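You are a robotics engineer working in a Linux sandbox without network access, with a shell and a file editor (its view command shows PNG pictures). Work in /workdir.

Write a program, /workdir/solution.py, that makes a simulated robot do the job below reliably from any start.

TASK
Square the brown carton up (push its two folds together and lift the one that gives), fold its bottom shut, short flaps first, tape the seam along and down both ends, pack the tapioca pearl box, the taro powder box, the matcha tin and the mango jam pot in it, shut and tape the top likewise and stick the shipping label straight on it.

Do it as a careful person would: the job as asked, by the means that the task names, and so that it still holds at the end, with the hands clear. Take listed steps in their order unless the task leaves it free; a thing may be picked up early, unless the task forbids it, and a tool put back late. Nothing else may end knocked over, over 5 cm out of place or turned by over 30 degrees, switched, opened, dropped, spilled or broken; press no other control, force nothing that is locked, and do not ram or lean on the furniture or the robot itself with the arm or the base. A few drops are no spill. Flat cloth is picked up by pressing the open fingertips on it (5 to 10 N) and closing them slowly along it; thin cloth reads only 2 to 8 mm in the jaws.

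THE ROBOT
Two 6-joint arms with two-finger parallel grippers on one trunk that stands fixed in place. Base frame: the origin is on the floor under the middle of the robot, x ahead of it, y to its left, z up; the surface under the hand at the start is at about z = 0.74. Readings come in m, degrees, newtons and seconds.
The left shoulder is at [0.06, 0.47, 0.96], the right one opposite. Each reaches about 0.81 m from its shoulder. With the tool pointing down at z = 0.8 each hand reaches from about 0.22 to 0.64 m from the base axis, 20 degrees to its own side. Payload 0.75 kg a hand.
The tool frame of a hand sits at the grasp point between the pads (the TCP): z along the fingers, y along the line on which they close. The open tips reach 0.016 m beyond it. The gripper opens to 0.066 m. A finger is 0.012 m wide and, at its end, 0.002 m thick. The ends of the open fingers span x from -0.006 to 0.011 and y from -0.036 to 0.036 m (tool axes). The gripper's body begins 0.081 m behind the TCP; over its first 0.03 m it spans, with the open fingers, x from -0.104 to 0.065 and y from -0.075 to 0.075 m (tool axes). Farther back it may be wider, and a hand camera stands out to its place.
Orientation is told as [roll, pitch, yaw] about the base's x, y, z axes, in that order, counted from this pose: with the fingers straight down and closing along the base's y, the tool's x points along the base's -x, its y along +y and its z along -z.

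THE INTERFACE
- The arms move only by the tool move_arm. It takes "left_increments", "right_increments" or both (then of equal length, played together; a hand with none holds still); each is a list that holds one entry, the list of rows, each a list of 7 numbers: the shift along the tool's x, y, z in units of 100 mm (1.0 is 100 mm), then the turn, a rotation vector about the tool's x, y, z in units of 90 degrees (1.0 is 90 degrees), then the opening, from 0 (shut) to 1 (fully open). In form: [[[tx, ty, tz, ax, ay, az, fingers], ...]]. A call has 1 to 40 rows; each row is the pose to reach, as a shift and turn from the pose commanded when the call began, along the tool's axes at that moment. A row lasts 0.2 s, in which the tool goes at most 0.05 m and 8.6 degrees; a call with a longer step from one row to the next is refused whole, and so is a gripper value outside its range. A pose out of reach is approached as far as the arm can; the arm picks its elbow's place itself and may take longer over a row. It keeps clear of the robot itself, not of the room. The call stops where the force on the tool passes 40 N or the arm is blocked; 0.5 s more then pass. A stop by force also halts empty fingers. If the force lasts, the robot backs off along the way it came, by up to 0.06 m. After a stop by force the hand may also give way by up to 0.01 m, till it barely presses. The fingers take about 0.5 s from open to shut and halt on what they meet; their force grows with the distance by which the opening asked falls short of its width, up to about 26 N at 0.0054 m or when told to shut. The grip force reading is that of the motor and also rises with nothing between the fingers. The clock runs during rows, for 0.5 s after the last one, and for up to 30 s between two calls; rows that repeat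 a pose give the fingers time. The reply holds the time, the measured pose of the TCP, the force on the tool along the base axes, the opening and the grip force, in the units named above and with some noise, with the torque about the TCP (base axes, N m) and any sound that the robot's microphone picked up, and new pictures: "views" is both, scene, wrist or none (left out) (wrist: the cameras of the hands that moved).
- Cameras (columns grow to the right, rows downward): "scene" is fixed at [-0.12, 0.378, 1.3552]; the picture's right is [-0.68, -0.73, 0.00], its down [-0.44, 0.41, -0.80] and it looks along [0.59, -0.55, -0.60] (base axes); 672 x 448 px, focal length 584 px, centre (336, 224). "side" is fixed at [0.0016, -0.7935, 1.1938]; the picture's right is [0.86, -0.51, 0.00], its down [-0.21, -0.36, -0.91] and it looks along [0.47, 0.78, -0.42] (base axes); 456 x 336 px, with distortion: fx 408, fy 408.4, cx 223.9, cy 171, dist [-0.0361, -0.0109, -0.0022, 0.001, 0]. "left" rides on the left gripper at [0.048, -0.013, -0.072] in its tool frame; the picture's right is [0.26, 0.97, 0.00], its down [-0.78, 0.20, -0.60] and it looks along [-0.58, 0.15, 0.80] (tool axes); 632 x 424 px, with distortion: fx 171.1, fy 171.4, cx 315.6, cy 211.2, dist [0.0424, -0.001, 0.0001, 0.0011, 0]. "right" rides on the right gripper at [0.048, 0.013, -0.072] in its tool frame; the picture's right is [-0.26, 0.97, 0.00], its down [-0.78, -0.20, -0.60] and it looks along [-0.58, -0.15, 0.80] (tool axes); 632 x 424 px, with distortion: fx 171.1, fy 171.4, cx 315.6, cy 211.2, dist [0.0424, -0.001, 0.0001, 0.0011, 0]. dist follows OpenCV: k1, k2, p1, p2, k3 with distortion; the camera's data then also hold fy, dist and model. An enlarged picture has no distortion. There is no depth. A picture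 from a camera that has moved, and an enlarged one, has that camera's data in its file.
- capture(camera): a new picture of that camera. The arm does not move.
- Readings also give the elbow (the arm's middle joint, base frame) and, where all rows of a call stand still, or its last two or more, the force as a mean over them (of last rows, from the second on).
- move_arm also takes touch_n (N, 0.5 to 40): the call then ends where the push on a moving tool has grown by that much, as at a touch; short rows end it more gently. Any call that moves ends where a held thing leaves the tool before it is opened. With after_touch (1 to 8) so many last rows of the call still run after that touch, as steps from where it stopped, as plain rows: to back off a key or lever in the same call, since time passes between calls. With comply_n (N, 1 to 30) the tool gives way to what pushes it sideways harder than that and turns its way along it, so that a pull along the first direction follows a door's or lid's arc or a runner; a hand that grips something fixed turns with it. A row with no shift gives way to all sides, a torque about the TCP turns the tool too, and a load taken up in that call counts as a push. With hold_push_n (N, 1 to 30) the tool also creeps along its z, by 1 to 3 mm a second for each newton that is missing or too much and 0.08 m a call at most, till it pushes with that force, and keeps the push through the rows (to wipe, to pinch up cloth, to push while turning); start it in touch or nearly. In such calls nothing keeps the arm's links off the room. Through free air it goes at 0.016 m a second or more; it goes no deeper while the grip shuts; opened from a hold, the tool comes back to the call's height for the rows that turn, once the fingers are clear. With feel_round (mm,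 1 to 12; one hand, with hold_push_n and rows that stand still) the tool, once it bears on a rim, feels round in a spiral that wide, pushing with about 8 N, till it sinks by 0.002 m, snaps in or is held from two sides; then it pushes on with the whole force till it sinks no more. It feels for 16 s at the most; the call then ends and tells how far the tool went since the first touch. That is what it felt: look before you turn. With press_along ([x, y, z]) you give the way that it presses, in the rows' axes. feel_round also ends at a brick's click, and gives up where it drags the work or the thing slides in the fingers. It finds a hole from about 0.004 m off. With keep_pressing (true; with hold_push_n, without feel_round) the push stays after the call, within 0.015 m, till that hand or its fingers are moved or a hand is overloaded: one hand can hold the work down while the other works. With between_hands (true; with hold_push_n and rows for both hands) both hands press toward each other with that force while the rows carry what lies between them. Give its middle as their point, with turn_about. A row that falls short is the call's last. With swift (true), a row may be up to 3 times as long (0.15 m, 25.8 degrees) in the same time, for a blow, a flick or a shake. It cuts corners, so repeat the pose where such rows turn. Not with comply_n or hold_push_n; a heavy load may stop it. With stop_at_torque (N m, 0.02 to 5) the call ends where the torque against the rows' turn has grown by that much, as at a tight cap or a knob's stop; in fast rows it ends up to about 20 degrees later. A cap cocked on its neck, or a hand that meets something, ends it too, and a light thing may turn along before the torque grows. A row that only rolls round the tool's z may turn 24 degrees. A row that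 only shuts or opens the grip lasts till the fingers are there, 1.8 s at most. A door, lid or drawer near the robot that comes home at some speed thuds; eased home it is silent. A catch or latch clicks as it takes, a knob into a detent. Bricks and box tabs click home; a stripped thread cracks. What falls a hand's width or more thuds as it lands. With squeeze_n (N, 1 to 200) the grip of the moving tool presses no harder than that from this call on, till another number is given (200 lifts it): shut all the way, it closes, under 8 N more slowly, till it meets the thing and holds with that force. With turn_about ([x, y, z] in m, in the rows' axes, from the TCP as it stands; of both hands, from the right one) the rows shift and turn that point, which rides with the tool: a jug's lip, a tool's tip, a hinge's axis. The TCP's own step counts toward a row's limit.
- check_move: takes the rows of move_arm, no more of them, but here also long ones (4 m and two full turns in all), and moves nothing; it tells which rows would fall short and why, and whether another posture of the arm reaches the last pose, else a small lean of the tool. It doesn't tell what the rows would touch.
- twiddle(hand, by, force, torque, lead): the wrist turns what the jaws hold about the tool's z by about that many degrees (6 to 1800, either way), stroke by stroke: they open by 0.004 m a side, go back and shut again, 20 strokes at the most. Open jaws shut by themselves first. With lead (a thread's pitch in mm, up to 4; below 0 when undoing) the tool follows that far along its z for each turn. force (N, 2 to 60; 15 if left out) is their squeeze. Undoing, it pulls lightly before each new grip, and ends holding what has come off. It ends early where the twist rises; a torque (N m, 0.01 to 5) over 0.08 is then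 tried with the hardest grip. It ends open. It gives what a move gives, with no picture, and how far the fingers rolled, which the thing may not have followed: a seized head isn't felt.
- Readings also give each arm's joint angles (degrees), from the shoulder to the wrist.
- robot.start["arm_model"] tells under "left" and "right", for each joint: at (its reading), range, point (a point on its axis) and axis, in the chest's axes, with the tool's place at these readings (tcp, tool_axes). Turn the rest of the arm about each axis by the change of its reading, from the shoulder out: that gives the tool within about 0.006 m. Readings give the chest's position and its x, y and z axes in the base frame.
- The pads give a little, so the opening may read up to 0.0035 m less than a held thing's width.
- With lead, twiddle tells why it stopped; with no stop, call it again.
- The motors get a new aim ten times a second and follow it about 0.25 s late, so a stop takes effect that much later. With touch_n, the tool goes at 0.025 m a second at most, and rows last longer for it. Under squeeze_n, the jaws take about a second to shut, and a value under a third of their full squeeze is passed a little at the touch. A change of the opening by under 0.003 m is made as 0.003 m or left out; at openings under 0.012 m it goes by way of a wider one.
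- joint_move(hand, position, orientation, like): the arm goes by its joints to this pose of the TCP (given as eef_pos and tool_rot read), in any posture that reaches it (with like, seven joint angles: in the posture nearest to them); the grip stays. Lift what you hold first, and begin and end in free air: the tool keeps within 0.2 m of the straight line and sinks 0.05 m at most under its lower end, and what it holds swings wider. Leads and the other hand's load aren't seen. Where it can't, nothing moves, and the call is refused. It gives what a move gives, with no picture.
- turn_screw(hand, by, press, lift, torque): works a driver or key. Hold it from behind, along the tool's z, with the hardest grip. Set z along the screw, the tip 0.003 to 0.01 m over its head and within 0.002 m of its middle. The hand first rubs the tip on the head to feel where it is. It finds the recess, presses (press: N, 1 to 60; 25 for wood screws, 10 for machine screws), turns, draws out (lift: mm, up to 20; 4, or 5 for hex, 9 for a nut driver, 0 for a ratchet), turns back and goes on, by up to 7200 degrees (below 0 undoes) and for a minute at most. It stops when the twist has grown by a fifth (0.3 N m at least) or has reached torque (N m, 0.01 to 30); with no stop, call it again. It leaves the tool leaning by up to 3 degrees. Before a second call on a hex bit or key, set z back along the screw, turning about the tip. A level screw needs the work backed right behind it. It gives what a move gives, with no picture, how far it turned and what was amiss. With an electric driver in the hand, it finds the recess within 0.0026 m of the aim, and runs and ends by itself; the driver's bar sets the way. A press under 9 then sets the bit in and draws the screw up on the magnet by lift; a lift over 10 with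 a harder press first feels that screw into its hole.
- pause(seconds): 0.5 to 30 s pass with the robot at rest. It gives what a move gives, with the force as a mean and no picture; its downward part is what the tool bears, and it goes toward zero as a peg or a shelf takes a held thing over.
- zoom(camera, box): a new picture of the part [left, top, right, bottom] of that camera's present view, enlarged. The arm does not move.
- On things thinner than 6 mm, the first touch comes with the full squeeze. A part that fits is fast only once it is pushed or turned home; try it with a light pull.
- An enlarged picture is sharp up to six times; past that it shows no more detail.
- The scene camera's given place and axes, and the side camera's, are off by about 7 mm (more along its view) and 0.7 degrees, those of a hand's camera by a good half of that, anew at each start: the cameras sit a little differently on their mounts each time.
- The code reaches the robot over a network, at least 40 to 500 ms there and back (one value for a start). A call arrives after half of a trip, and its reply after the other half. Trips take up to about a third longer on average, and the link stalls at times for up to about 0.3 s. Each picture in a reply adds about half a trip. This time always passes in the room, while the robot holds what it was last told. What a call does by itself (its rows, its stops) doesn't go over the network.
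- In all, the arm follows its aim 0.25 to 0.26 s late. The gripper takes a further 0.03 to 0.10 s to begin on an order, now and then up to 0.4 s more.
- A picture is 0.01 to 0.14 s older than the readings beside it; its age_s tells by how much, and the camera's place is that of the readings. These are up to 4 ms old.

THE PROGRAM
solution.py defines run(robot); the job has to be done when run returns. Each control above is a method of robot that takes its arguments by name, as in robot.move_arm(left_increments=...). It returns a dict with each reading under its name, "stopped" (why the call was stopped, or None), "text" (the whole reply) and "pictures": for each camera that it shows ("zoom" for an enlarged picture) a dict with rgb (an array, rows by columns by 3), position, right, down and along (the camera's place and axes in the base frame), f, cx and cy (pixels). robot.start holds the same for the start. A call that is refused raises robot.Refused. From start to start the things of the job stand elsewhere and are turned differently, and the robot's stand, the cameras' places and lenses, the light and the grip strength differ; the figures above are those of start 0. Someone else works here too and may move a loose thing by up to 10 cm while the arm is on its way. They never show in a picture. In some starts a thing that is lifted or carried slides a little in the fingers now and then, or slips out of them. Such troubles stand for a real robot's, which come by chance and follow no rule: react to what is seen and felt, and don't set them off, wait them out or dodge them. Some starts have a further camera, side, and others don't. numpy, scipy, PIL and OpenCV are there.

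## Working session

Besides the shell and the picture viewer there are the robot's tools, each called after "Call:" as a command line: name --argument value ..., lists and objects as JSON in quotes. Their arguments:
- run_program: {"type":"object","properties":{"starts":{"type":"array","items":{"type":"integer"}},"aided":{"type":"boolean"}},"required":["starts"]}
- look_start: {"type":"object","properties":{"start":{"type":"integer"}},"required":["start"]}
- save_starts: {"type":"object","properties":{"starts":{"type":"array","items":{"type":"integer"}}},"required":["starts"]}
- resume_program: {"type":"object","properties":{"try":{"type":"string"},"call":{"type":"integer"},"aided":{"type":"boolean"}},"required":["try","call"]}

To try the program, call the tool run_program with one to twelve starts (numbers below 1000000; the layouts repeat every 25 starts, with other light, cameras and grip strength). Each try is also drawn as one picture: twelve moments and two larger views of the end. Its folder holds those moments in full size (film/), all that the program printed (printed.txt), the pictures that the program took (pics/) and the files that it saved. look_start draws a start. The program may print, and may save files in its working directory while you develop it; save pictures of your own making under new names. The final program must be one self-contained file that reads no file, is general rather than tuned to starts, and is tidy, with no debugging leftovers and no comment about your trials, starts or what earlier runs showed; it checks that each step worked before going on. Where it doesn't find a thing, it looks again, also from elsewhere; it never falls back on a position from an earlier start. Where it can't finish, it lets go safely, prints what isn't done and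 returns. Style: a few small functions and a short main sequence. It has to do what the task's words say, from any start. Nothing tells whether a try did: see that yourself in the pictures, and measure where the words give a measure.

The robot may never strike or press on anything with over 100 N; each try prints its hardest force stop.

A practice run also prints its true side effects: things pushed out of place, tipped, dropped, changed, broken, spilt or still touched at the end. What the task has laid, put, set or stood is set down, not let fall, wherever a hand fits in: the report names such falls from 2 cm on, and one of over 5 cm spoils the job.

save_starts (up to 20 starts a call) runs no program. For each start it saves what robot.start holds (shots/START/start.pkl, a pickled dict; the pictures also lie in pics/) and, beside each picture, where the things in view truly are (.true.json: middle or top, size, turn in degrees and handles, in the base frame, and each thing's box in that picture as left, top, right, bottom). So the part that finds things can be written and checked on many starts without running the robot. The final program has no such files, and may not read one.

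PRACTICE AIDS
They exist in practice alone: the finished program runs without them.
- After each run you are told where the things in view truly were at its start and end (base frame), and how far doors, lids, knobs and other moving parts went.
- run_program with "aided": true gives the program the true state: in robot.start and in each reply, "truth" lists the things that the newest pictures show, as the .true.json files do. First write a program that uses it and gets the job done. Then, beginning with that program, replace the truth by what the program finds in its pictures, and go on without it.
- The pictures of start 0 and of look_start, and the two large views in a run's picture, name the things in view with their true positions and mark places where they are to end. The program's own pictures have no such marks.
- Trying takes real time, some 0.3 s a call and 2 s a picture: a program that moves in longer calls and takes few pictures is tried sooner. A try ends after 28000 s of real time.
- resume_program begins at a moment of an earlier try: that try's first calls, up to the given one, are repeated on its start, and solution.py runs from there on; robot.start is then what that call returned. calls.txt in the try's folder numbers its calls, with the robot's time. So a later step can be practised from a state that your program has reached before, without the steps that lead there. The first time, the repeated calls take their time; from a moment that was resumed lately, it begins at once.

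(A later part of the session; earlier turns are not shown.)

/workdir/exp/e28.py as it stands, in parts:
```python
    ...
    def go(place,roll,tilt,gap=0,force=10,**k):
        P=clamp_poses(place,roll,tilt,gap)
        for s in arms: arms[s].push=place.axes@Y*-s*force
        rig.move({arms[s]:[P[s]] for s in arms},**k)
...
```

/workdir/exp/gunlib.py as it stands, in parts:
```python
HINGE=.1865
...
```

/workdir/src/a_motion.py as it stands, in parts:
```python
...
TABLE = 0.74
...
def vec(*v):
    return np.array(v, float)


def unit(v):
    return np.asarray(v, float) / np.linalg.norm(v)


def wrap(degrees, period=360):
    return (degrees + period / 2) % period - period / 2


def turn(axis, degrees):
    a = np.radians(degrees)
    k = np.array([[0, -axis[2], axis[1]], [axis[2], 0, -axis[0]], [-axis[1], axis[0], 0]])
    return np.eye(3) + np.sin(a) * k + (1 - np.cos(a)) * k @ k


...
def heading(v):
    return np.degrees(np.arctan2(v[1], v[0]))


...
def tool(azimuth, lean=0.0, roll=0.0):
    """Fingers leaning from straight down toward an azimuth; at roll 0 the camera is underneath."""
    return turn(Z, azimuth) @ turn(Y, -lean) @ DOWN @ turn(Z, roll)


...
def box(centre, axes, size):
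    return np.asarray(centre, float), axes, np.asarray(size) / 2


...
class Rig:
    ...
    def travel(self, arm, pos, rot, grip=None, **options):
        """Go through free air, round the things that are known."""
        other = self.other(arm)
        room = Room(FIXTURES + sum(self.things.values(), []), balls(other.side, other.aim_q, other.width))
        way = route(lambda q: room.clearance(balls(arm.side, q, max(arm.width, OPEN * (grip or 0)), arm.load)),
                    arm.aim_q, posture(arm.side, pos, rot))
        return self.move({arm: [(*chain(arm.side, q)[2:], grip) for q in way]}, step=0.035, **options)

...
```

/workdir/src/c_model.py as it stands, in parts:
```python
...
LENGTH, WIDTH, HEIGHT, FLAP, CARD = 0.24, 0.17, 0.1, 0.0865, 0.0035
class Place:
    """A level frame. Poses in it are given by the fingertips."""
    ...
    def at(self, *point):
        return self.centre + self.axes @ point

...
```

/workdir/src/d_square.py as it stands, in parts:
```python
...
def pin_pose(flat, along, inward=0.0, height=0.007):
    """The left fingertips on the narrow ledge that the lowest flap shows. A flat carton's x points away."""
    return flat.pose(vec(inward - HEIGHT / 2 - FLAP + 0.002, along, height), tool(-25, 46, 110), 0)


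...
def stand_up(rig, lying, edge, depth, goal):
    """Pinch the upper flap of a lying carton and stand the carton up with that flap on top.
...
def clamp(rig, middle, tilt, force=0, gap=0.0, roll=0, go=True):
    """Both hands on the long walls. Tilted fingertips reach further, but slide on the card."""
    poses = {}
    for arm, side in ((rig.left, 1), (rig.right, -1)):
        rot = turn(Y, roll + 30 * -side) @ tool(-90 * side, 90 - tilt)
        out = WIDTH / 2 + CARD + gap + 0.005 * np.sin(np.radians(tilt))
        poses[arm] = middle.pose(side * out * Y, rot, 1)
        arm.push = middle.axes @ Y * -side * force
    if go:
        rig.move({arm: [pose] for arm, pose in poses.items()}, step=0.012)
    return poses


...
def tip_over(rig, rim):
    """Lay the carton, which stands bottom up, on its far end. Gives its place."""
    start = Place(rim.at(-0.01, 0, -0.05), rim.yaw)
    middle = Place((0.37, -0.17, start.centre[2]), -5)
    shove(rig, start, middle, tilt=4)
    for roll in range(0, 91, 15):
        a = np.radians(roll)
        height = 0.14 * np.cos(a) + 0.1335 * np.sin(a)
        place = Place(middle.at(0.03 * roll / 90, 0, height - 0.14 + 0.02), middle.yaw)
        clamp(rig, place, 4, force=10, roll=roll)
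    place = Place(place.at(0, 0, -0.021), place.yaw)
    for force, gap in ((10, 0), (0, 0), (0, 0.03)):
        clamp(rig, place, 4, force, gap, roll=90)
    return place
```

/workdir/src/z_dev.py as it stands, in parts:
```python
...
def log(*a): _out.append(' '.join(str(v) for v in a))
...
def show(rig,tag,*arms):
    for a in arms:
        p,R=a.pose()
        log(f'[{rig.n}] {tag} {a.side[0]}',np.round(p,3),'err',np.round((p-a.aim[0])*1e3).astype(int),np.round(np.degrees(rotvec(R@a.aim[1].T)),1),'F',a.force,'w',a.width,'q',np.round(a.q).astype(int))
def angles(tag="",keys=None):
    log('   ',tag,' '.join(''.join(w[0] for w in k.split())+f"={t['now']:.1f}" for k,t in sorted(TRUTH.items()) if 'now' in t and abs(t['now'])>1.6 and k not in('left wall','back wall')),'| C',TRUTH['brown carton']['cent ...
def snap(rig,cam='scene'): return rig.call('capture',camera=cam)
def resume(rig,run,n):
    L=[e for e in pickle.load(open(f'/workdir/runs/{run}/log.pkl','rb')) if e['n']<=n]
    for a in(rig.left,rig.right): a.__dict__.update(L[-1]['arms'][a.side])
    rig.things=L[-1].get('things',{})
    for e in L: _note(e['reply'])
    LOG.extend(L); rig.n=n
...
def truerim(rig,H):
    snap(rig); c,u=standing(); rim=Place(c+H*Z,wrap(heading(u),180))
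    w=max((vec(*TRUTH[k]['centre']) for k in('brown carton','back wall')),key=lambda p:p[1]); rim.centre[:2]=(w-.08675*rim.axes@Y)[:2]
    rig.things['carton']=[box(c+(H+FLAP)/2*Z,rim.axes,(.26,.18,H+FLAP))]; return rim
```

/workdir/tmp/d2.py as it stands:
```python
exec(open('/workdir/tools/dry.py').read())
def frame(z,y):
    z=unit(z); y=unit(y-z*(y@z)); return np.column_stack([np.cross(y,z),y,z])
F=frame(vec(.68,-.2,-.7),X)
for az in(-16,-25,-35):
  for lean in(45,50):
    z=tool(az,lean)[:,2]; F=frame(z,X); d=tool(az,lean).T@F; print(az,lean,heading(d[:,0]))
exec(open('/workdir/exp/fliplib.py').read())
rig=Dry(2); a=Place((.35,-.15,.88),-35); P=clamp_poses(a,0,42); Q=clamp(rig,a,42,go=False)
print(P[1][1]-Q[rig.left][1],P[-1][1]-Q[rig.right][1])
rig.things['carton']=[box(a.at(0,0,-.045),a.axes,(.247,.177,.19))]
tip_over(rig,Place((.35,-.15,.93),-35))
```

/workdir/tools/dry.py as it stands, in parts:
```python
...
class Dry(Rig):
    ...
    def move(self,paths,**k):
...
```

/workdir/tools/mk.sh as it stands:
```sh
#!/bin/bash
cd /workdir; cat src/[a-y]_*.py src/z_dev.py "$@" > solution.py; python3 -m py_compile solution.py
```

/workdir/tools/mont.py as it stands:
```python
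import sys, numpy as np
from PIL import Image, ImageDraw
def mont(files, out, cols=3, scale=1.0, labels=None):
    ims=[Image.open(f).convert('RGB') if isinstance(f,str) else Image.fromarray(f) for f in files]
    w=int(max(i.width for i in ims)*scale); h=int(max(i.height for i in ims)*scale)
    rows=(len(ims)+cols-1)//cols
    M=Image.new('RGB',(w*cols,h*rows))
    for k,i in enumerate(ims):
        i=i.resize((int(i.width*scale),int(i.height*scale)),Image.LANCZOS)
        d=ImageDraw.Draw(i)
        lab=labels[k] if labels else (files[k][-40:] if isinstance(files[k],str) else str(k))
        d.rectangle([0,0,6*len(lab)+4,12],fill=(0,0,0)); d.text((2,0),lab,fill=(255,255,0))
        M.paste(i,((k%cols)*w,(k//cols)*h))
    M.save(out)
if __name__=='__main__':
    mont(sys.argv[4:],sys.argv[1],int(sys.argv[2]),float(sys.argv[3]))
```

```bash
cd /workdir && sed -i 's/tool(-25, 46, 110)/tool(-25, 48, 55)/; s/roll + 30 \* -side/roll - 22 * side/; s/start.centre\[2\]), -5)/start.centre[2]), -10)/' src/d_square.py
cat >> src/z_dev.py <<'E'
def true_flat(rig):
    snap(rig); t=TRUTH['brown carton']; return Place((*t['centre'][:2],TABLE),t['yaw']+90)
def cartonpose():
    t=TRUTH; f,b,l,r=(vec(*t[k]['centre']) for k in('brown carton','back wall','left wall','right wall'))
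    y=unit(f-b); x=unit(l-r); x=unit(x-y*(x@y)); return (f+b)/2,np.column_stack([x,y,np.cross(x,y)])
E
cat > exp/e29.py <<'E'
def main(rig):
    resume(rig,'059_start9',196); L,R=rig.left,rig.right
    rim=truerim(rig,HINGE+CARD); rig.things['carton']=[box(rim.at(0,0,-.095),rim.axes,(.247,.177,.19))]
    rig.things['gun']=[box((.417,-.517,.769),turn(Z,10),(.307,.125,.058))]
    place=tip_over(rig,rim); snap(rig); angles('tipped'); c,C=cartonpose(); log(place.centre,c,C)
    lying=Place((*c[:2],TABLE),wrap(heading(C[:,1])-90,180))
    rig.things['carton']=[box(lying.at(-.0415,0,.1235),lying.axes,(.19,.177,.247))]
    rig.move({a:[(a.aim[0]+.1*Z+.03*s*Y,None,None)] for a,s in((L,1),(R,-1))})
    rig.travel(L,vec(.3,.15,1.1),tool(-60,20))
    P=Place((.36,-.23,TABLE),-20)
    stand_up(rig,lying,vec(-.129,0,.2452),.1825,Place(P.at(.1217,0,0),P.yaw)); snap(rig); angles('up'); show(rig,'',R)
    rig.go(R,grip=.6); rig.go(R,R.aim[0]+.07*Z); snap(rig); angles('free'); log(TRUTH['inside'])
E
python3 tmp/d2.py | tail -30 | awk '$4<15'; tools/mk.sh exp/gunlib.py exp/e29.py
```

```text
clamp:426 l margin 12 table 79 other 179 step 2 [ 41  53  66 104  65 -71] [ 41  58  69 105  67 -59]
clamp:426 l margin 9 table 58 other 179 step 1 [ 41  58  65 105  67 -60] [ 41  61  66 105  68 -59]
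clamp:426 l margin 9 table 58 other 179 step 0 [ 41  61  65 105  68 -60] [ 41  61  65 105  68 -60]
clamp:426 l margin 9 table 58 other 239 step 2 [ 38  58  65 104  68 -63] [ 41  61  71 105  71 -60]
```

Call:
resume_program --try "059_start9" --call 196 --aided true

```text
start 9: the program ran to its end; ended at 521 s after 34 calls; force stops 0; side effects: none; picture: runs/063_start9/film.png
truly, at the start (base frame, m): brown carton middle [0.39, -0.105, 0.742], turned -90.0 degrees; tapioca pearl box middle [0.25, 0.088, 0.76], turned -162.0 degrees; brown carton inside top [0.345, -0.105, 0.828], turned -90.0 degrees; taro powder box middle [0.399, 0.269, 0.758], turned 6.0 degrees; matcha tin middle [0.445, 0.09, 0.76], turned -90.0 degrees; mango jam pot middle [0.379, 0.181, 0.76], turned -120.0 degrees; shipping label middle [0.555, 0.14, 0.815], turned -90.0 degrees; brown carton left bottom flap middle [0.3, -0.07, 0.749], turned to 0.0 degrees (shut 90.0, open 0.0); brown carton front bottom flap middle [0.296, -0.105, 0.742], turned to 0.0 degrees (shut 90.0, open 0.0); brown carton left wall middle [0.39, -0.07, 0.749], turned to 2.0 degrees (shut 90.0, open 0.0); label feeder middle [0.581, 0.14, 0.777], turned -90.0 degrees; brown carton back bottom flap middle [0.296, -0.275, 0.752], turned to 0.0 degrees (shut 90.0, open 0.0); brown carton left top flap middle [0.48, -0.07, 0.749], turned to 0.0 degrees (shut 90.0, open 0.0); brown carton back wall middle [0.39, -0.275, 0.752], turned to 178.0 degrees (shut 90.0, open 0.0); brown carton front top flap middle [0.484, -0.105, 0.742], turned to 0.0 degrees (shut 90.0, open 0.0); brown carton right bottom flap middle [0.3, -0.31, 0.745], turned to -0.0 degrees (shut 90.0, open 0.0)
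truly, at the end (base frame, m): brown carton middle [0.39, -0.147, 0.792], turned -20.0 degrees; tapioca pearl box middle [0.25, 0.088, 0.76], turned -162.0 degrees; brown carton inside top [0.36, -0.229, 0.748], turned -20.0 degrees; taro powder box middle [0.399, 0.269, 0.758], turned 6.0 degrees; matcha tin middle [0.445, 0.09, 0.76], turned -90.0 degrees; mango jam pot middle [0.379, 0.181, 0.76], turned -120.0 degrees; shipping label middle [0.555, 0.14, 0.815], turned -90.0 degrees; brown carton right top flap middle [0.474, -0.271, 0.883], turned to 0.1 degrees (shut 90.0, open 0.0); brown carton back top flap middle [0.33, -0.309, 0.887], turned to 1.1 degrees (shut 90.0, open 0.0); brown carton front top flap middle [0.39, -0.148, 0.886], turned to 1.1 degrees (shut 90.0, open 0.0); brown carton right wall middle [0.474, -0.271, 0.793], turned to 89.7 degrees (shut 90.0, open 0.0); brown carton back wall middle [0.33, -0.31, 0.793], turned to 90.3 degrees (shut 90.0, open 0.0); brown carton right bottom flap middle [0.434, -0.256, 0.746], turned to 89.9 degrees (shut 90.0, open 0.0); brown carton left top flap middle [0.247, -0.186, 0.883], turned to 1.1 degrees (shut 90.0, open 0.0); brown carton back bottom flap middle [0.345, -0.27, 0.742], turned to 89.8 degrees (shut 90.0, open 0.0); brown carton front bottom flap middle [0.375, -0.188, 0.742], turned to 90.1 degrees (shut 90.0, open 0.0)
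truly, parts that move: brown carton left bottom flap turns from 90 (shut) to 0 (open) degrees: 0 at the start, 0 to 90 on the way, 89.9 at the end; brown carton front bottom flap turns from 90 (shut) to 0 (open) degrees: 0 at the start, 0 to 90.3 on the way, 90.1 at the end; brown carton left wall turns from 90 (shut) to 0 (open) degrees: 2 at the start, 2 to 89.8 on the way, 89.7 at the end; brown carton back bottom flap turns from 90 (shut) to 0 (open) degrees: 0 at the start, 0 to 90 on the way, 89.8 at the end; brown carton left top flap turns from 90 (shut) to 0 (open) degrees: 0 at the start, 0 to 3.5 on the way, 1.1 at the end; brown carton back wall turns from 90 (shut) to 0 (open) degrees: 178 at the start, 90.2 to 178 on the way, 90.3 at the end; brown carton front top flap turns from 90 (shut) to 0 (open) degrees: 0 at the start, 0 to 1.5 on the way, 1.1 at the end; brown carton right bottom flap turns from 90 (shut) to 0 (open) degrees: -0 at the start, -0 to 90 on the way, 89.9 at the end
```

```bash
cd /workdir && cat > tools/film.sh <<'E'
#!/bin/bash
cd /workdir; d=$(ls -dt runs/*/ | head -1); echo $d; cut -c1-200 $d/out.txt 2>/dev/null
python3 tools/mont.py tmp/m1.png 4 ${1:-.5} $d/film/*.png
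E
chmod +x tools/film.sh; tools/film.sh
```

```text
runs/063_start9/
    tipped bbf=89.8 fbf=90.2 lbf=89.9 rbf=89.9 rw=89.7 | C [0.396, -0.089, 0.864] -100.0 90
[ 0.3995 -0.1752  0.8725] [ 0.382  -0.1745  0.8635] [[ 0.0003  0.1616  0.9869]
 [ 0.0058  0.9868 -0.1616]
 [-1.      0.0058 -0.0007]]
    up bbf=89.8 fbf=90.1 lbf=89.9 rbf=89.9 rw=89.7 | C [0.39, -0.147, 0.793] -20.0 90
[227]  r [ 0.472 -0.277  0.896] err [ 0  0 -1] [-0.2  0.1 -0.1] F [0.4 0.  1.4] w 0.0026 q [ 18  17 102  21  49 -65]
    free bbf=89.8 fbf=90.1 lbf=89.9 rbf=89.9 rw=89.7 | C [0.39, -0.147, 0.792] -20.0 90
{'name': 'brown carton inside', 'top': [0.36, -0.229, 0.748], 'size': [0.228, 0.158], 'yaw': -20.0}
```

View /workdir/tmp/m1.png

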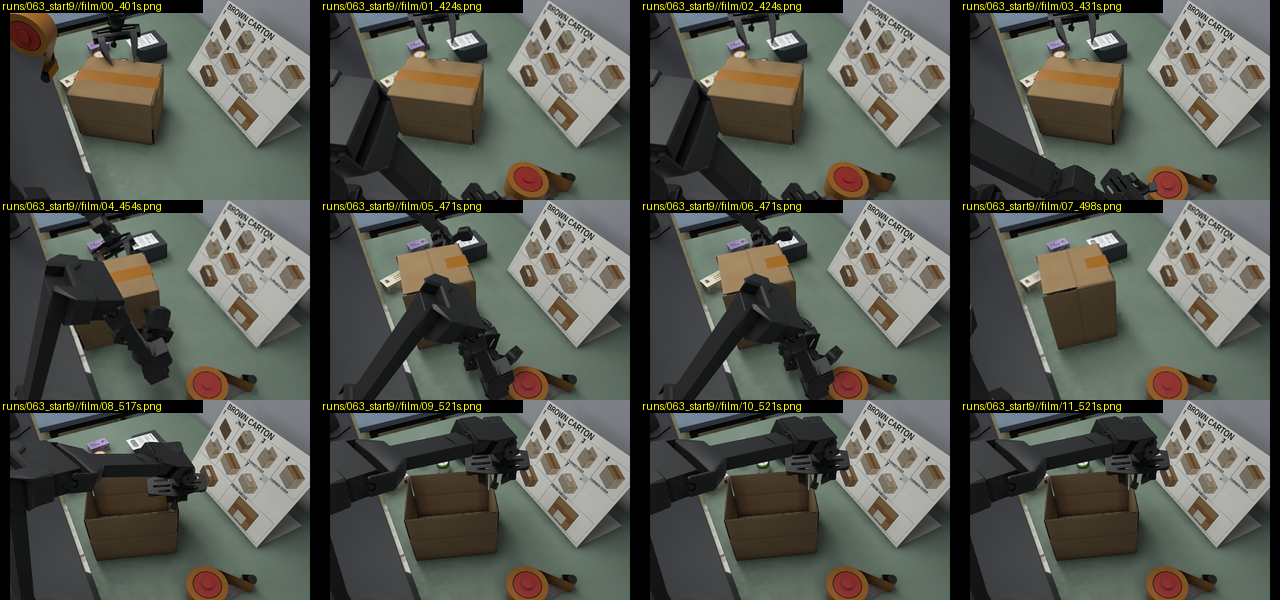

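```bash
cd /workdir && wc -l src/* exp/* tools/*
```

```text
  286 src/a_motion.py
   15 src/b_camera.py
   21 src/c_model.py
  131 src/d_square.py
  100 src/e_flaps.py
  104 src/z_dev.py
   19 exp/e1.py
   25 exp/e10.py
   21 exp/e11.py
   38 exp/e12.py
   43 exp/e13.py
   34 exp/e14.py
   11 exp/e15.py
   15 exp/e16.py
   15 exp/e17.py
   21 exp/e18.py
   31 exp/e19.py
   16 exp/e2.py
   14 exp/e20.py
   13 exp/e21.py
   10 exp/e22.py
   16 exp/e23.py
   20 exp/e24.py
   19 exp/e25.py
   12 exp/e26.py
   16 exp/e27.py
   19 exp/e28.py
   12 exp/e29.py
   18 exp/e3.py
   14 exp/e4.py
   19 exp/e5.py
   23 exp/e6.py
   18 exp/e7.py
   22 exp/e8.py
   25 exp/e9.py
   24 exp/fliplib.py
   41 exp/gunlib.py
   56 tools/calib1.py
   28 tools/calib2.py
    9 tools/dev.py
   27 tools/dry.py
    3 tools/film.sh
   15 tools/hist.py
    4 tools/last.sh
    2 tools/mk.sh
   16 tools/mont.py
   18 tools/sag.py
   13 tools/tab.py
   18 tools/view.py
 1510 total
```

```bash
cd /workdir && cat src/a_motion.py src/b_camera.py src/c_model.py
```

```text
import cv2
import numpy as np
from scipy.ndimage import map_coordinates
from scipy.optimize import least_squares
from scipy.spatial.transform import Rotation

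X, Y, Z = np.eye(3)
TABLE = 0.74
DOWN = np.diag([-1.0, 1.0, -1.0])       # fingers straight down, closing along y
TIP = 0.016                             # from the grasp point to the fingertips
OPEN = 0.066


class Failed(Exception):
    """A step did not work."""


# ---------------------------------------------------------------- geometry

def vec(*v):
    return np.array(v, float)


def unit(v):
    return np.asarray(v, float) / np.linalg.norm(v)


def wrap(degrees, period=360):
    return (degrees + period / 2) % period - period / 2


def turn(axis, degrees):
    a = np.radians(degrees)
    k = np.array([[0, -axis[2], axis[1]], [axis[2], 0, -axis[0]], [-axis[1], axis[0], 0]])
    return np.eye(3) + np.sin(a) * k + (1 - np.cos(a)) * k @ k


def rotvec(rot):
    return Rotation.from_matrix(rot).as_rotvec()


def rotmat(v):
    return Rotation.from_rotvec(v).as_matrix()


def heading(v):
    return np.degrees(np.arctan2(v[1], v[0]))


def level(azimuth):
    return turn(Z, azimuth)[:, 0]


def tool(azimuth, lean=0.0, roll=0.0):
    """Fingers leaning from straight down toward an azimuth; at roll 0 the camera is underneath."""
    return turn(Z, azimuth) @ turn(Y, -lean) @ DOWN @ turn(Z, roll)


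def between(starts, ends, step):
    """Even steps from each start pose to its end pose; a radian of turn counts as 0.25 m."""
    legs = [(p0, r0, p1 - p0, rotvec(r1 @ r0.T)) for (p0, r0), (p1, r1) in zip(starts, ends)]
    length = max(max(np.linalg.norm(shift), 0.25 * np.linalg.norm(spin)) for *_, shift, spin in legs)
    count = max(1, int(np.ceil(length / step)))
    return [[(pos + t * shift, rotmat(t * spin) @ rot) for pos, rot, shift, spin in legs]
            for t in np.arange(1, count + 1) / count]


# ---------------------------------------------------------------- arms

SHOULDER = {'left': vec(0.06, 0.47, 0.96), 'right': vec(0.06, -0.47, 0.96)}
UPPER, KINK, FORE, HAND = 0.3059, 11.31, 0.3, 0.1997
LIMITS = np.array([[-175, 175], [-104, 70], [20, 178], [-175, 175], [5, 126], [-175, 175]])
FLANGE = np.array([[0, 0, 1], [0, 1, 0], [-1, 0, 0.0]])
DROOP = vec(0, 0.15, 0.09, 0.2, 0.2, 0)             # degrees per N m of the arm's weight
STIFFNESS = vec(1.2, 5.5, 5.5, 1.2, 1.2, 0.15)       # N m per degree
FRICTION = vec(0.14, 0.8, 0.5, 0.3, 0.3, 0.2)       # degrees by which a joint stops short
LEVERS = np.radians([0.3, 0.3, 0.25, 0.15, 0.15, 0.15])     # metres of travel per degree, roughly
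GRIPPER = [(0, -0.055, -0.085, 0.026), (0, 0, -0.09, 0.034), (0, 0.055, -0.085, 0.026), (0.05, 0, -0.075, 0.022),
           (-0.085, 0, -0.105, 0.032), (-0.045, 0, -0.125, 0.025), (0, 0, -0.14, 0.036)]
FINGER = [(0.002, 0.009, 0.007), (0.007, -0.012, 0.012), (0.015, -0.042, 0.02)]


def chain(side, q):
    """Forward kinematics: points and axes of the joints, and the tool's position and axes."""
    s = -1 if side == 'left' else 1
    waist = turn(Z, s * q[0])
    elbow = SHOULDER[side] + UPPER * (waist @ turn(Y, q[1] + KINK))[:, 2]
    fore = waist @ turn(Y, q[1] + q[2] - 90) @ turn(X, s * q[3])
    wrist = elbow + FORE * fore[:, 0]
    hand = fore @ turn(Y, q[4]) @ turn(X, s * q[5])
    points = np.array([SHOULDER[side], SHOULDER[side], elbow, wrist, wrist, wrist])
    axes = np.array([s * Z, waist[:, 1], waist[:, 1], s * fore[:, 0], fore[:, 1], s * hand[:, 0]])
    return points, axes, wrist + HAND * hand[:, 0], hand @ FLANGE


def posture(side, pos, rot):
    """Inverse kinematics, with the arm stretched if the pose is too far."""
    s = -1 if side == 'left' else 1
    w = pos - HAND * rot[:, 2] - SHOULDER[side]
    d = np.clip(np.linalg.norm(w), 0.02, UPPER + FORE)
    lift = np.arccos(min(1, (UPPER ** 2 + d * d - FORE ** 2) / (2 * UPPER * d)))
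    q1 = np.degrees(np.arctan2(np.hypot(w[0], w[1]), w[2]) - lift) - KINK
    q2 = np.degrees(np.arccos(min(1, (d * d - UPPER ** 2 - FORE ** 2) / (2 * UPPER * FORE)))) + KINK
    m = (turn(Z, heading(w)) @ turn(Y, q1 + q2 - 90)).T @ rot @ FLANGE.T
    q3, q4, q5 = np.degrees([np.arctan2(m[1, 0], -m[2, 0]), np.arccos(np.clip(m[0, 0], -1, 1)),
                             np.arctan2(m[0, 1], m[0, 2])])
    return vec(s * heading(w), q1, q2, s * q3, q4, s * q5)


def margin(q):
    """Degrees left to the nearest end of a joint's range."""
    return min((q - LIMITS[:, 0]).min(), (LIMITS[:, 1] - q).min())


def weight_torques(side, q):
    points, axes, _, rot = chain(side, q)
    shoulder, elbow, wrist = points[1:4]
    masses = [(0.8, 0.3 * shoulder + 0.7 * elbow, 1), (0.73, 0.38 * elbow + 0.62 * wrist, 2),
              (0.87, wrist + 0.1 * rot[:, 2] - 0.017 * rot[:, 0], 5)]
    return sum((np.cross(c - points, -9.8 * m * Z) * axes).sum(1) * (np.arange(6) <= last)
               for m, c, last in masses)


def balls(side, q, width, load=()):
    """The forearm, the hand and its load as balls: rows of x, y, z, radius."""
    points, _, pos, rot = chain(side, q)
    fingers = [(0, s * (width / 2 + out), z, r) for s in (-1, 1) for out, z, r in FINGER]
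    hand = np.array(GRIPPER + fingers + list(load))
    hand[:, :3] = pos + hand[:, :3] @ rot.T
    return np.vstack([hand, np.column_stack([np.linspace(points[2], points[3], 7), np.full(7, 0.04)])])


def box(centre, axes, size):
    return np.asarray(centre, float), axes, np.asarray(size) / 2


FIXTURES = [box((0.5, 0, TABLE - 0.1), np.eye(3), (2, 3, 0.2)),         # the table
            box((0, 0, 0.66), np.eye(3), (0.34, 1.24, 0.38))]           # the robot's stand


class Room:
    """Boxes and balls to keep clear of."""

    def __init__(self, boxes, others):
        self.centres, self.axes, self.halves = map(np.array, zip(*boxes))
        self.others = others

    def clearance(self, own):
        over = np.abs(np.einsum('bkj,kji->bki', own[:, None, :3] - self.centres, self.axes)) - self.halves
        to_boxes = np.linalg.norm(np.maximum(over, 0), axis=2) + np.minimum(over.max(2), 0)
        to_others = np.linalg.norm(own[:, None, :3] - self.others[:, :3], axis=2) - self.others[:, 3]
        return (np.minimum(to_boxes.min(1), to_others.min(1)) - own[:, 3]).min()


def route(clearance, start, goal):
    """Joint angles along a short way that keeps clear, by way of up to two random postures."""
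    def steps(corners):
        return np.vstack([np.linspace(a, b, 2 + int(np.abs(b - a) @ LEVERS / 0.035))[1:]
                          for a, b in zip(corners, corners[1:])])

    def free(way):
        ends = [(start, clearance(start)), (goal, clearance(goal))]
        return all(clearance(q) > min(0.03, *(c - 0.003 + 0.15 * np.abs(q - end) @ LEVERS for end, c in ends))
                   for q in way[random.permutation(len(way))])

    if margin(goal) < 0:
        raise Failed('a pose is out of reach')
    random = np.random.default_rng(0)
    if free(steps([start, goal])):
        return steps([start, goal])
    for spread in (8, 14, 20, 30, 45):
        ways = []
        for count in (1, 2) * 120:
            vias = [start + (goal - start) * t + spread * (random.normal(size=6) - vec(0, 0.7, 0.3, 0, 0, 0))
                    for t in np.sort(random.random(count))]
            if min(map(margin, vias)) > 8:
                ways.append(steps([start, *vias, goal]))
        for way in sorted(ways, key=len):
            if free(way):
                return way
    raise Failed('there is no free way for an arm')


class Arm:
    """One arm. Its poses are true poses: the joints' offsets, droop and friction are allowed for."""

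    def __init__(self, side, reading):
        self.side = side
        self.offset = np.zeros(6)           # true minus read joint angles
        self.mount = np.zeros(6)            # true minus given camera pose, in the tool's axes
        self.slack = np.zeros(6)            # the way in which each joint moved last
        self.load = []                      # balls round the thing in the hand
        self.weight = 0.0, np.zeros(3)      # its weight and its middle, in the tool's axes
        self.point = TIP * Z                # where the tool pushes, in its own axes
        self.read(reading)
        self.grip = 1.0
        self.restart()

    def read(self, reading):
        self.q = np.delete(reading[self.side + '_joint angles'], 2)
        self.width = reading[self.side + '_width']
        self.force = np.array(reading[self.side + '_wrist_force'])

    def pose(self):
        return chain(self.side, self.q + self.offset)[2:]

    def restart(self):
        """Go on from where the arm is."""
        self.push = np.zeros(3)             # the force that the tool is to exert
        self.aim = self.pose()
        self.aim_q = self.q + self.offset
        self.sent = self.command(self.aim_q)

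    def command(self, q):
        points, axes, pos, rot = chain(self.side, q)
        weight, middle = self.weight
        torques = sum((np.cross(pos + rot @ at - points, force) * axes).sum(1)
                      for at, force in ((self.point, self.push), (middle, weight * Z)))
        motor = (q - self.offset - DROOP * weight_torques(self.side, q) + FRICTION * self.slack
                 + torques / STIFFNESS)
        return chain(self.side, motor)[2:]

    def advance(self, pos, rot):
        """Make a pose the aim and give the command that leads there."""
        q = posture(self.side, pos, rot)
        self.slack = np.clip(self.slack + wrap(q - self.aim_q) / 0.4, -1, 1)
        self.aim, self.aim_q = (pos, rot), q
        return self.command(q)


class Rig:
    """The robot: moves its arms and takes pictures."""

    def __init__(self, robot):
        self.robot = robot
        self.left, self.right = Arm('left', robot.start), Arm('right', robot.start)
        self.things = {}                    # name: boxes that the arms keep clear of

    def call(self, name, **arguments):
        reply = getattr(self.robot, name)(**arguments)
        if 'left_width' in reply:
            self.left.read(reply)
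            self.right.read(reply)
        return reply

    def other(self, arm):
        return self.left if arm is self.right else self.right

    def travel(self, arm, pos, rot, grip=None, **options):
        """Go through free air, round the things that are known."""
        other = self.other(arm)
        room = Room(FIXTURES + sum(self.things.values(), []), balls(other.side, other.aim_q, other.width))
        way = route(lambda q: room.clearance(balls(arm.side, q, max(arm.width, OPEN * (grip or 0)), arm.load)),
                    arm.aim_q, posture(arm.side, pos, rot))
        return self.move({arm: [(*chain(arm.side, q)[2:], grip) for q in way]}, step=0.035, **options)

    def move(self, paths, step=0.025, **options):
        """Follow {arm: [(position, axes, opening), ...]}; None keeps a value. Gives the last reply."""
        arms = list(paths)
        rows = [[arm.sent + (arm.grip,) for arm in arms]]
        for goals in zip(*paths.values()):
            ends = []
            for arm, (pos, rot, grip) in zip(arms, goals):
                ends.append((arm.aim[0] if pos is None else pos, arm.aim[1] if rot is None else rot))
                arm.grip = arm.grip if grip is None else grip
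            for poses in between([arm.aim for arm in arms], ends, step):
                commands = [arm.advance(*pose) for arm, pose in zip(arms, poses)]
                rows += [[pose + (arm.grip,) for arm, pose in zip(arms, part)]
                         for part in between([row[:2] for row in rows[-1]], commands, 0.035)]
        for first in range(1, len(rows), 40):
            increments = {}
            for arm, part in zip(arms, zip(*rows[first:first + 40])):
                pos, rot = arm.sent
                increments[arm.side + '_increments'] = [[
                    [*(rot.T @ (p - pos) * 10).tolist(), *(rotvec(rot.T @ r) * 2 / np.pi).tolist(), float(g)]
                    for p, r, g in part]]
                arm.sent = part[-1][:2]
            reply = self.call('move_arm', **increments, **options)
            if reply['stopped'] or 'short by' in reply['text']:
                for arm in arms:
                    arm.restart()
                break
        return reply

    def go(self, arm, pos=None, rot=None, grip=None, **options):
        return self.move({arm: [(pos, rot, grip)]}, **options)


# ---------------------------------------------------------------- cameras

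def project(cam, points):
    d = np.asarray(points) - cam['position']
    depth = np.maximum(d @ cam['along'], 1e-3)
    x, y = d @ cam['right'] / depth, d @ cam['down'] / depth
    if 'dist' in cam:
        k1, k2, p1, p2, _ = cam['dist']
        r2 = np.minimum(x * x + y * y, 8)
        scale = 1 + k1 * r2 + k2 * r2 * r2
        x, y = (x * scale + 2 * p1 * x * y + p2 * (r2 + 2 * x * x),
                y * scale + p1 * (r2 + 2 * y * y) + 2 * p2 * x * y)
    return np.stack([cam['f'] * x + cam['cx'], cam.get('fy', cam['f']) * y + cam['cy']], -1)


# ---------------------------------------------------------------- the things

LENGTH, WIDTH, HEIGHT, FLAP, CARD = 0.24, 0.17, 0.1, 0.0865, 0.0035


class Place:
    """A level frame. Poses in it are given by the fingertips."""

    def __init__(self, centre, yaw):
        self.centre, self.yaw, self.axes = np.array(centre, float), yaw, turn(Z, yaw)

    def at(self, *point):
        return self.centre + self.axes @ point

    def pose(self, tips, rot, grip=None):
        return self.at(*(tips - TIP * rot[:, 2])), self.axes @ rot, grip


WORK = Place((0.35, -0.15, TABLE), -35)         # where both hands reach all of the carton
```

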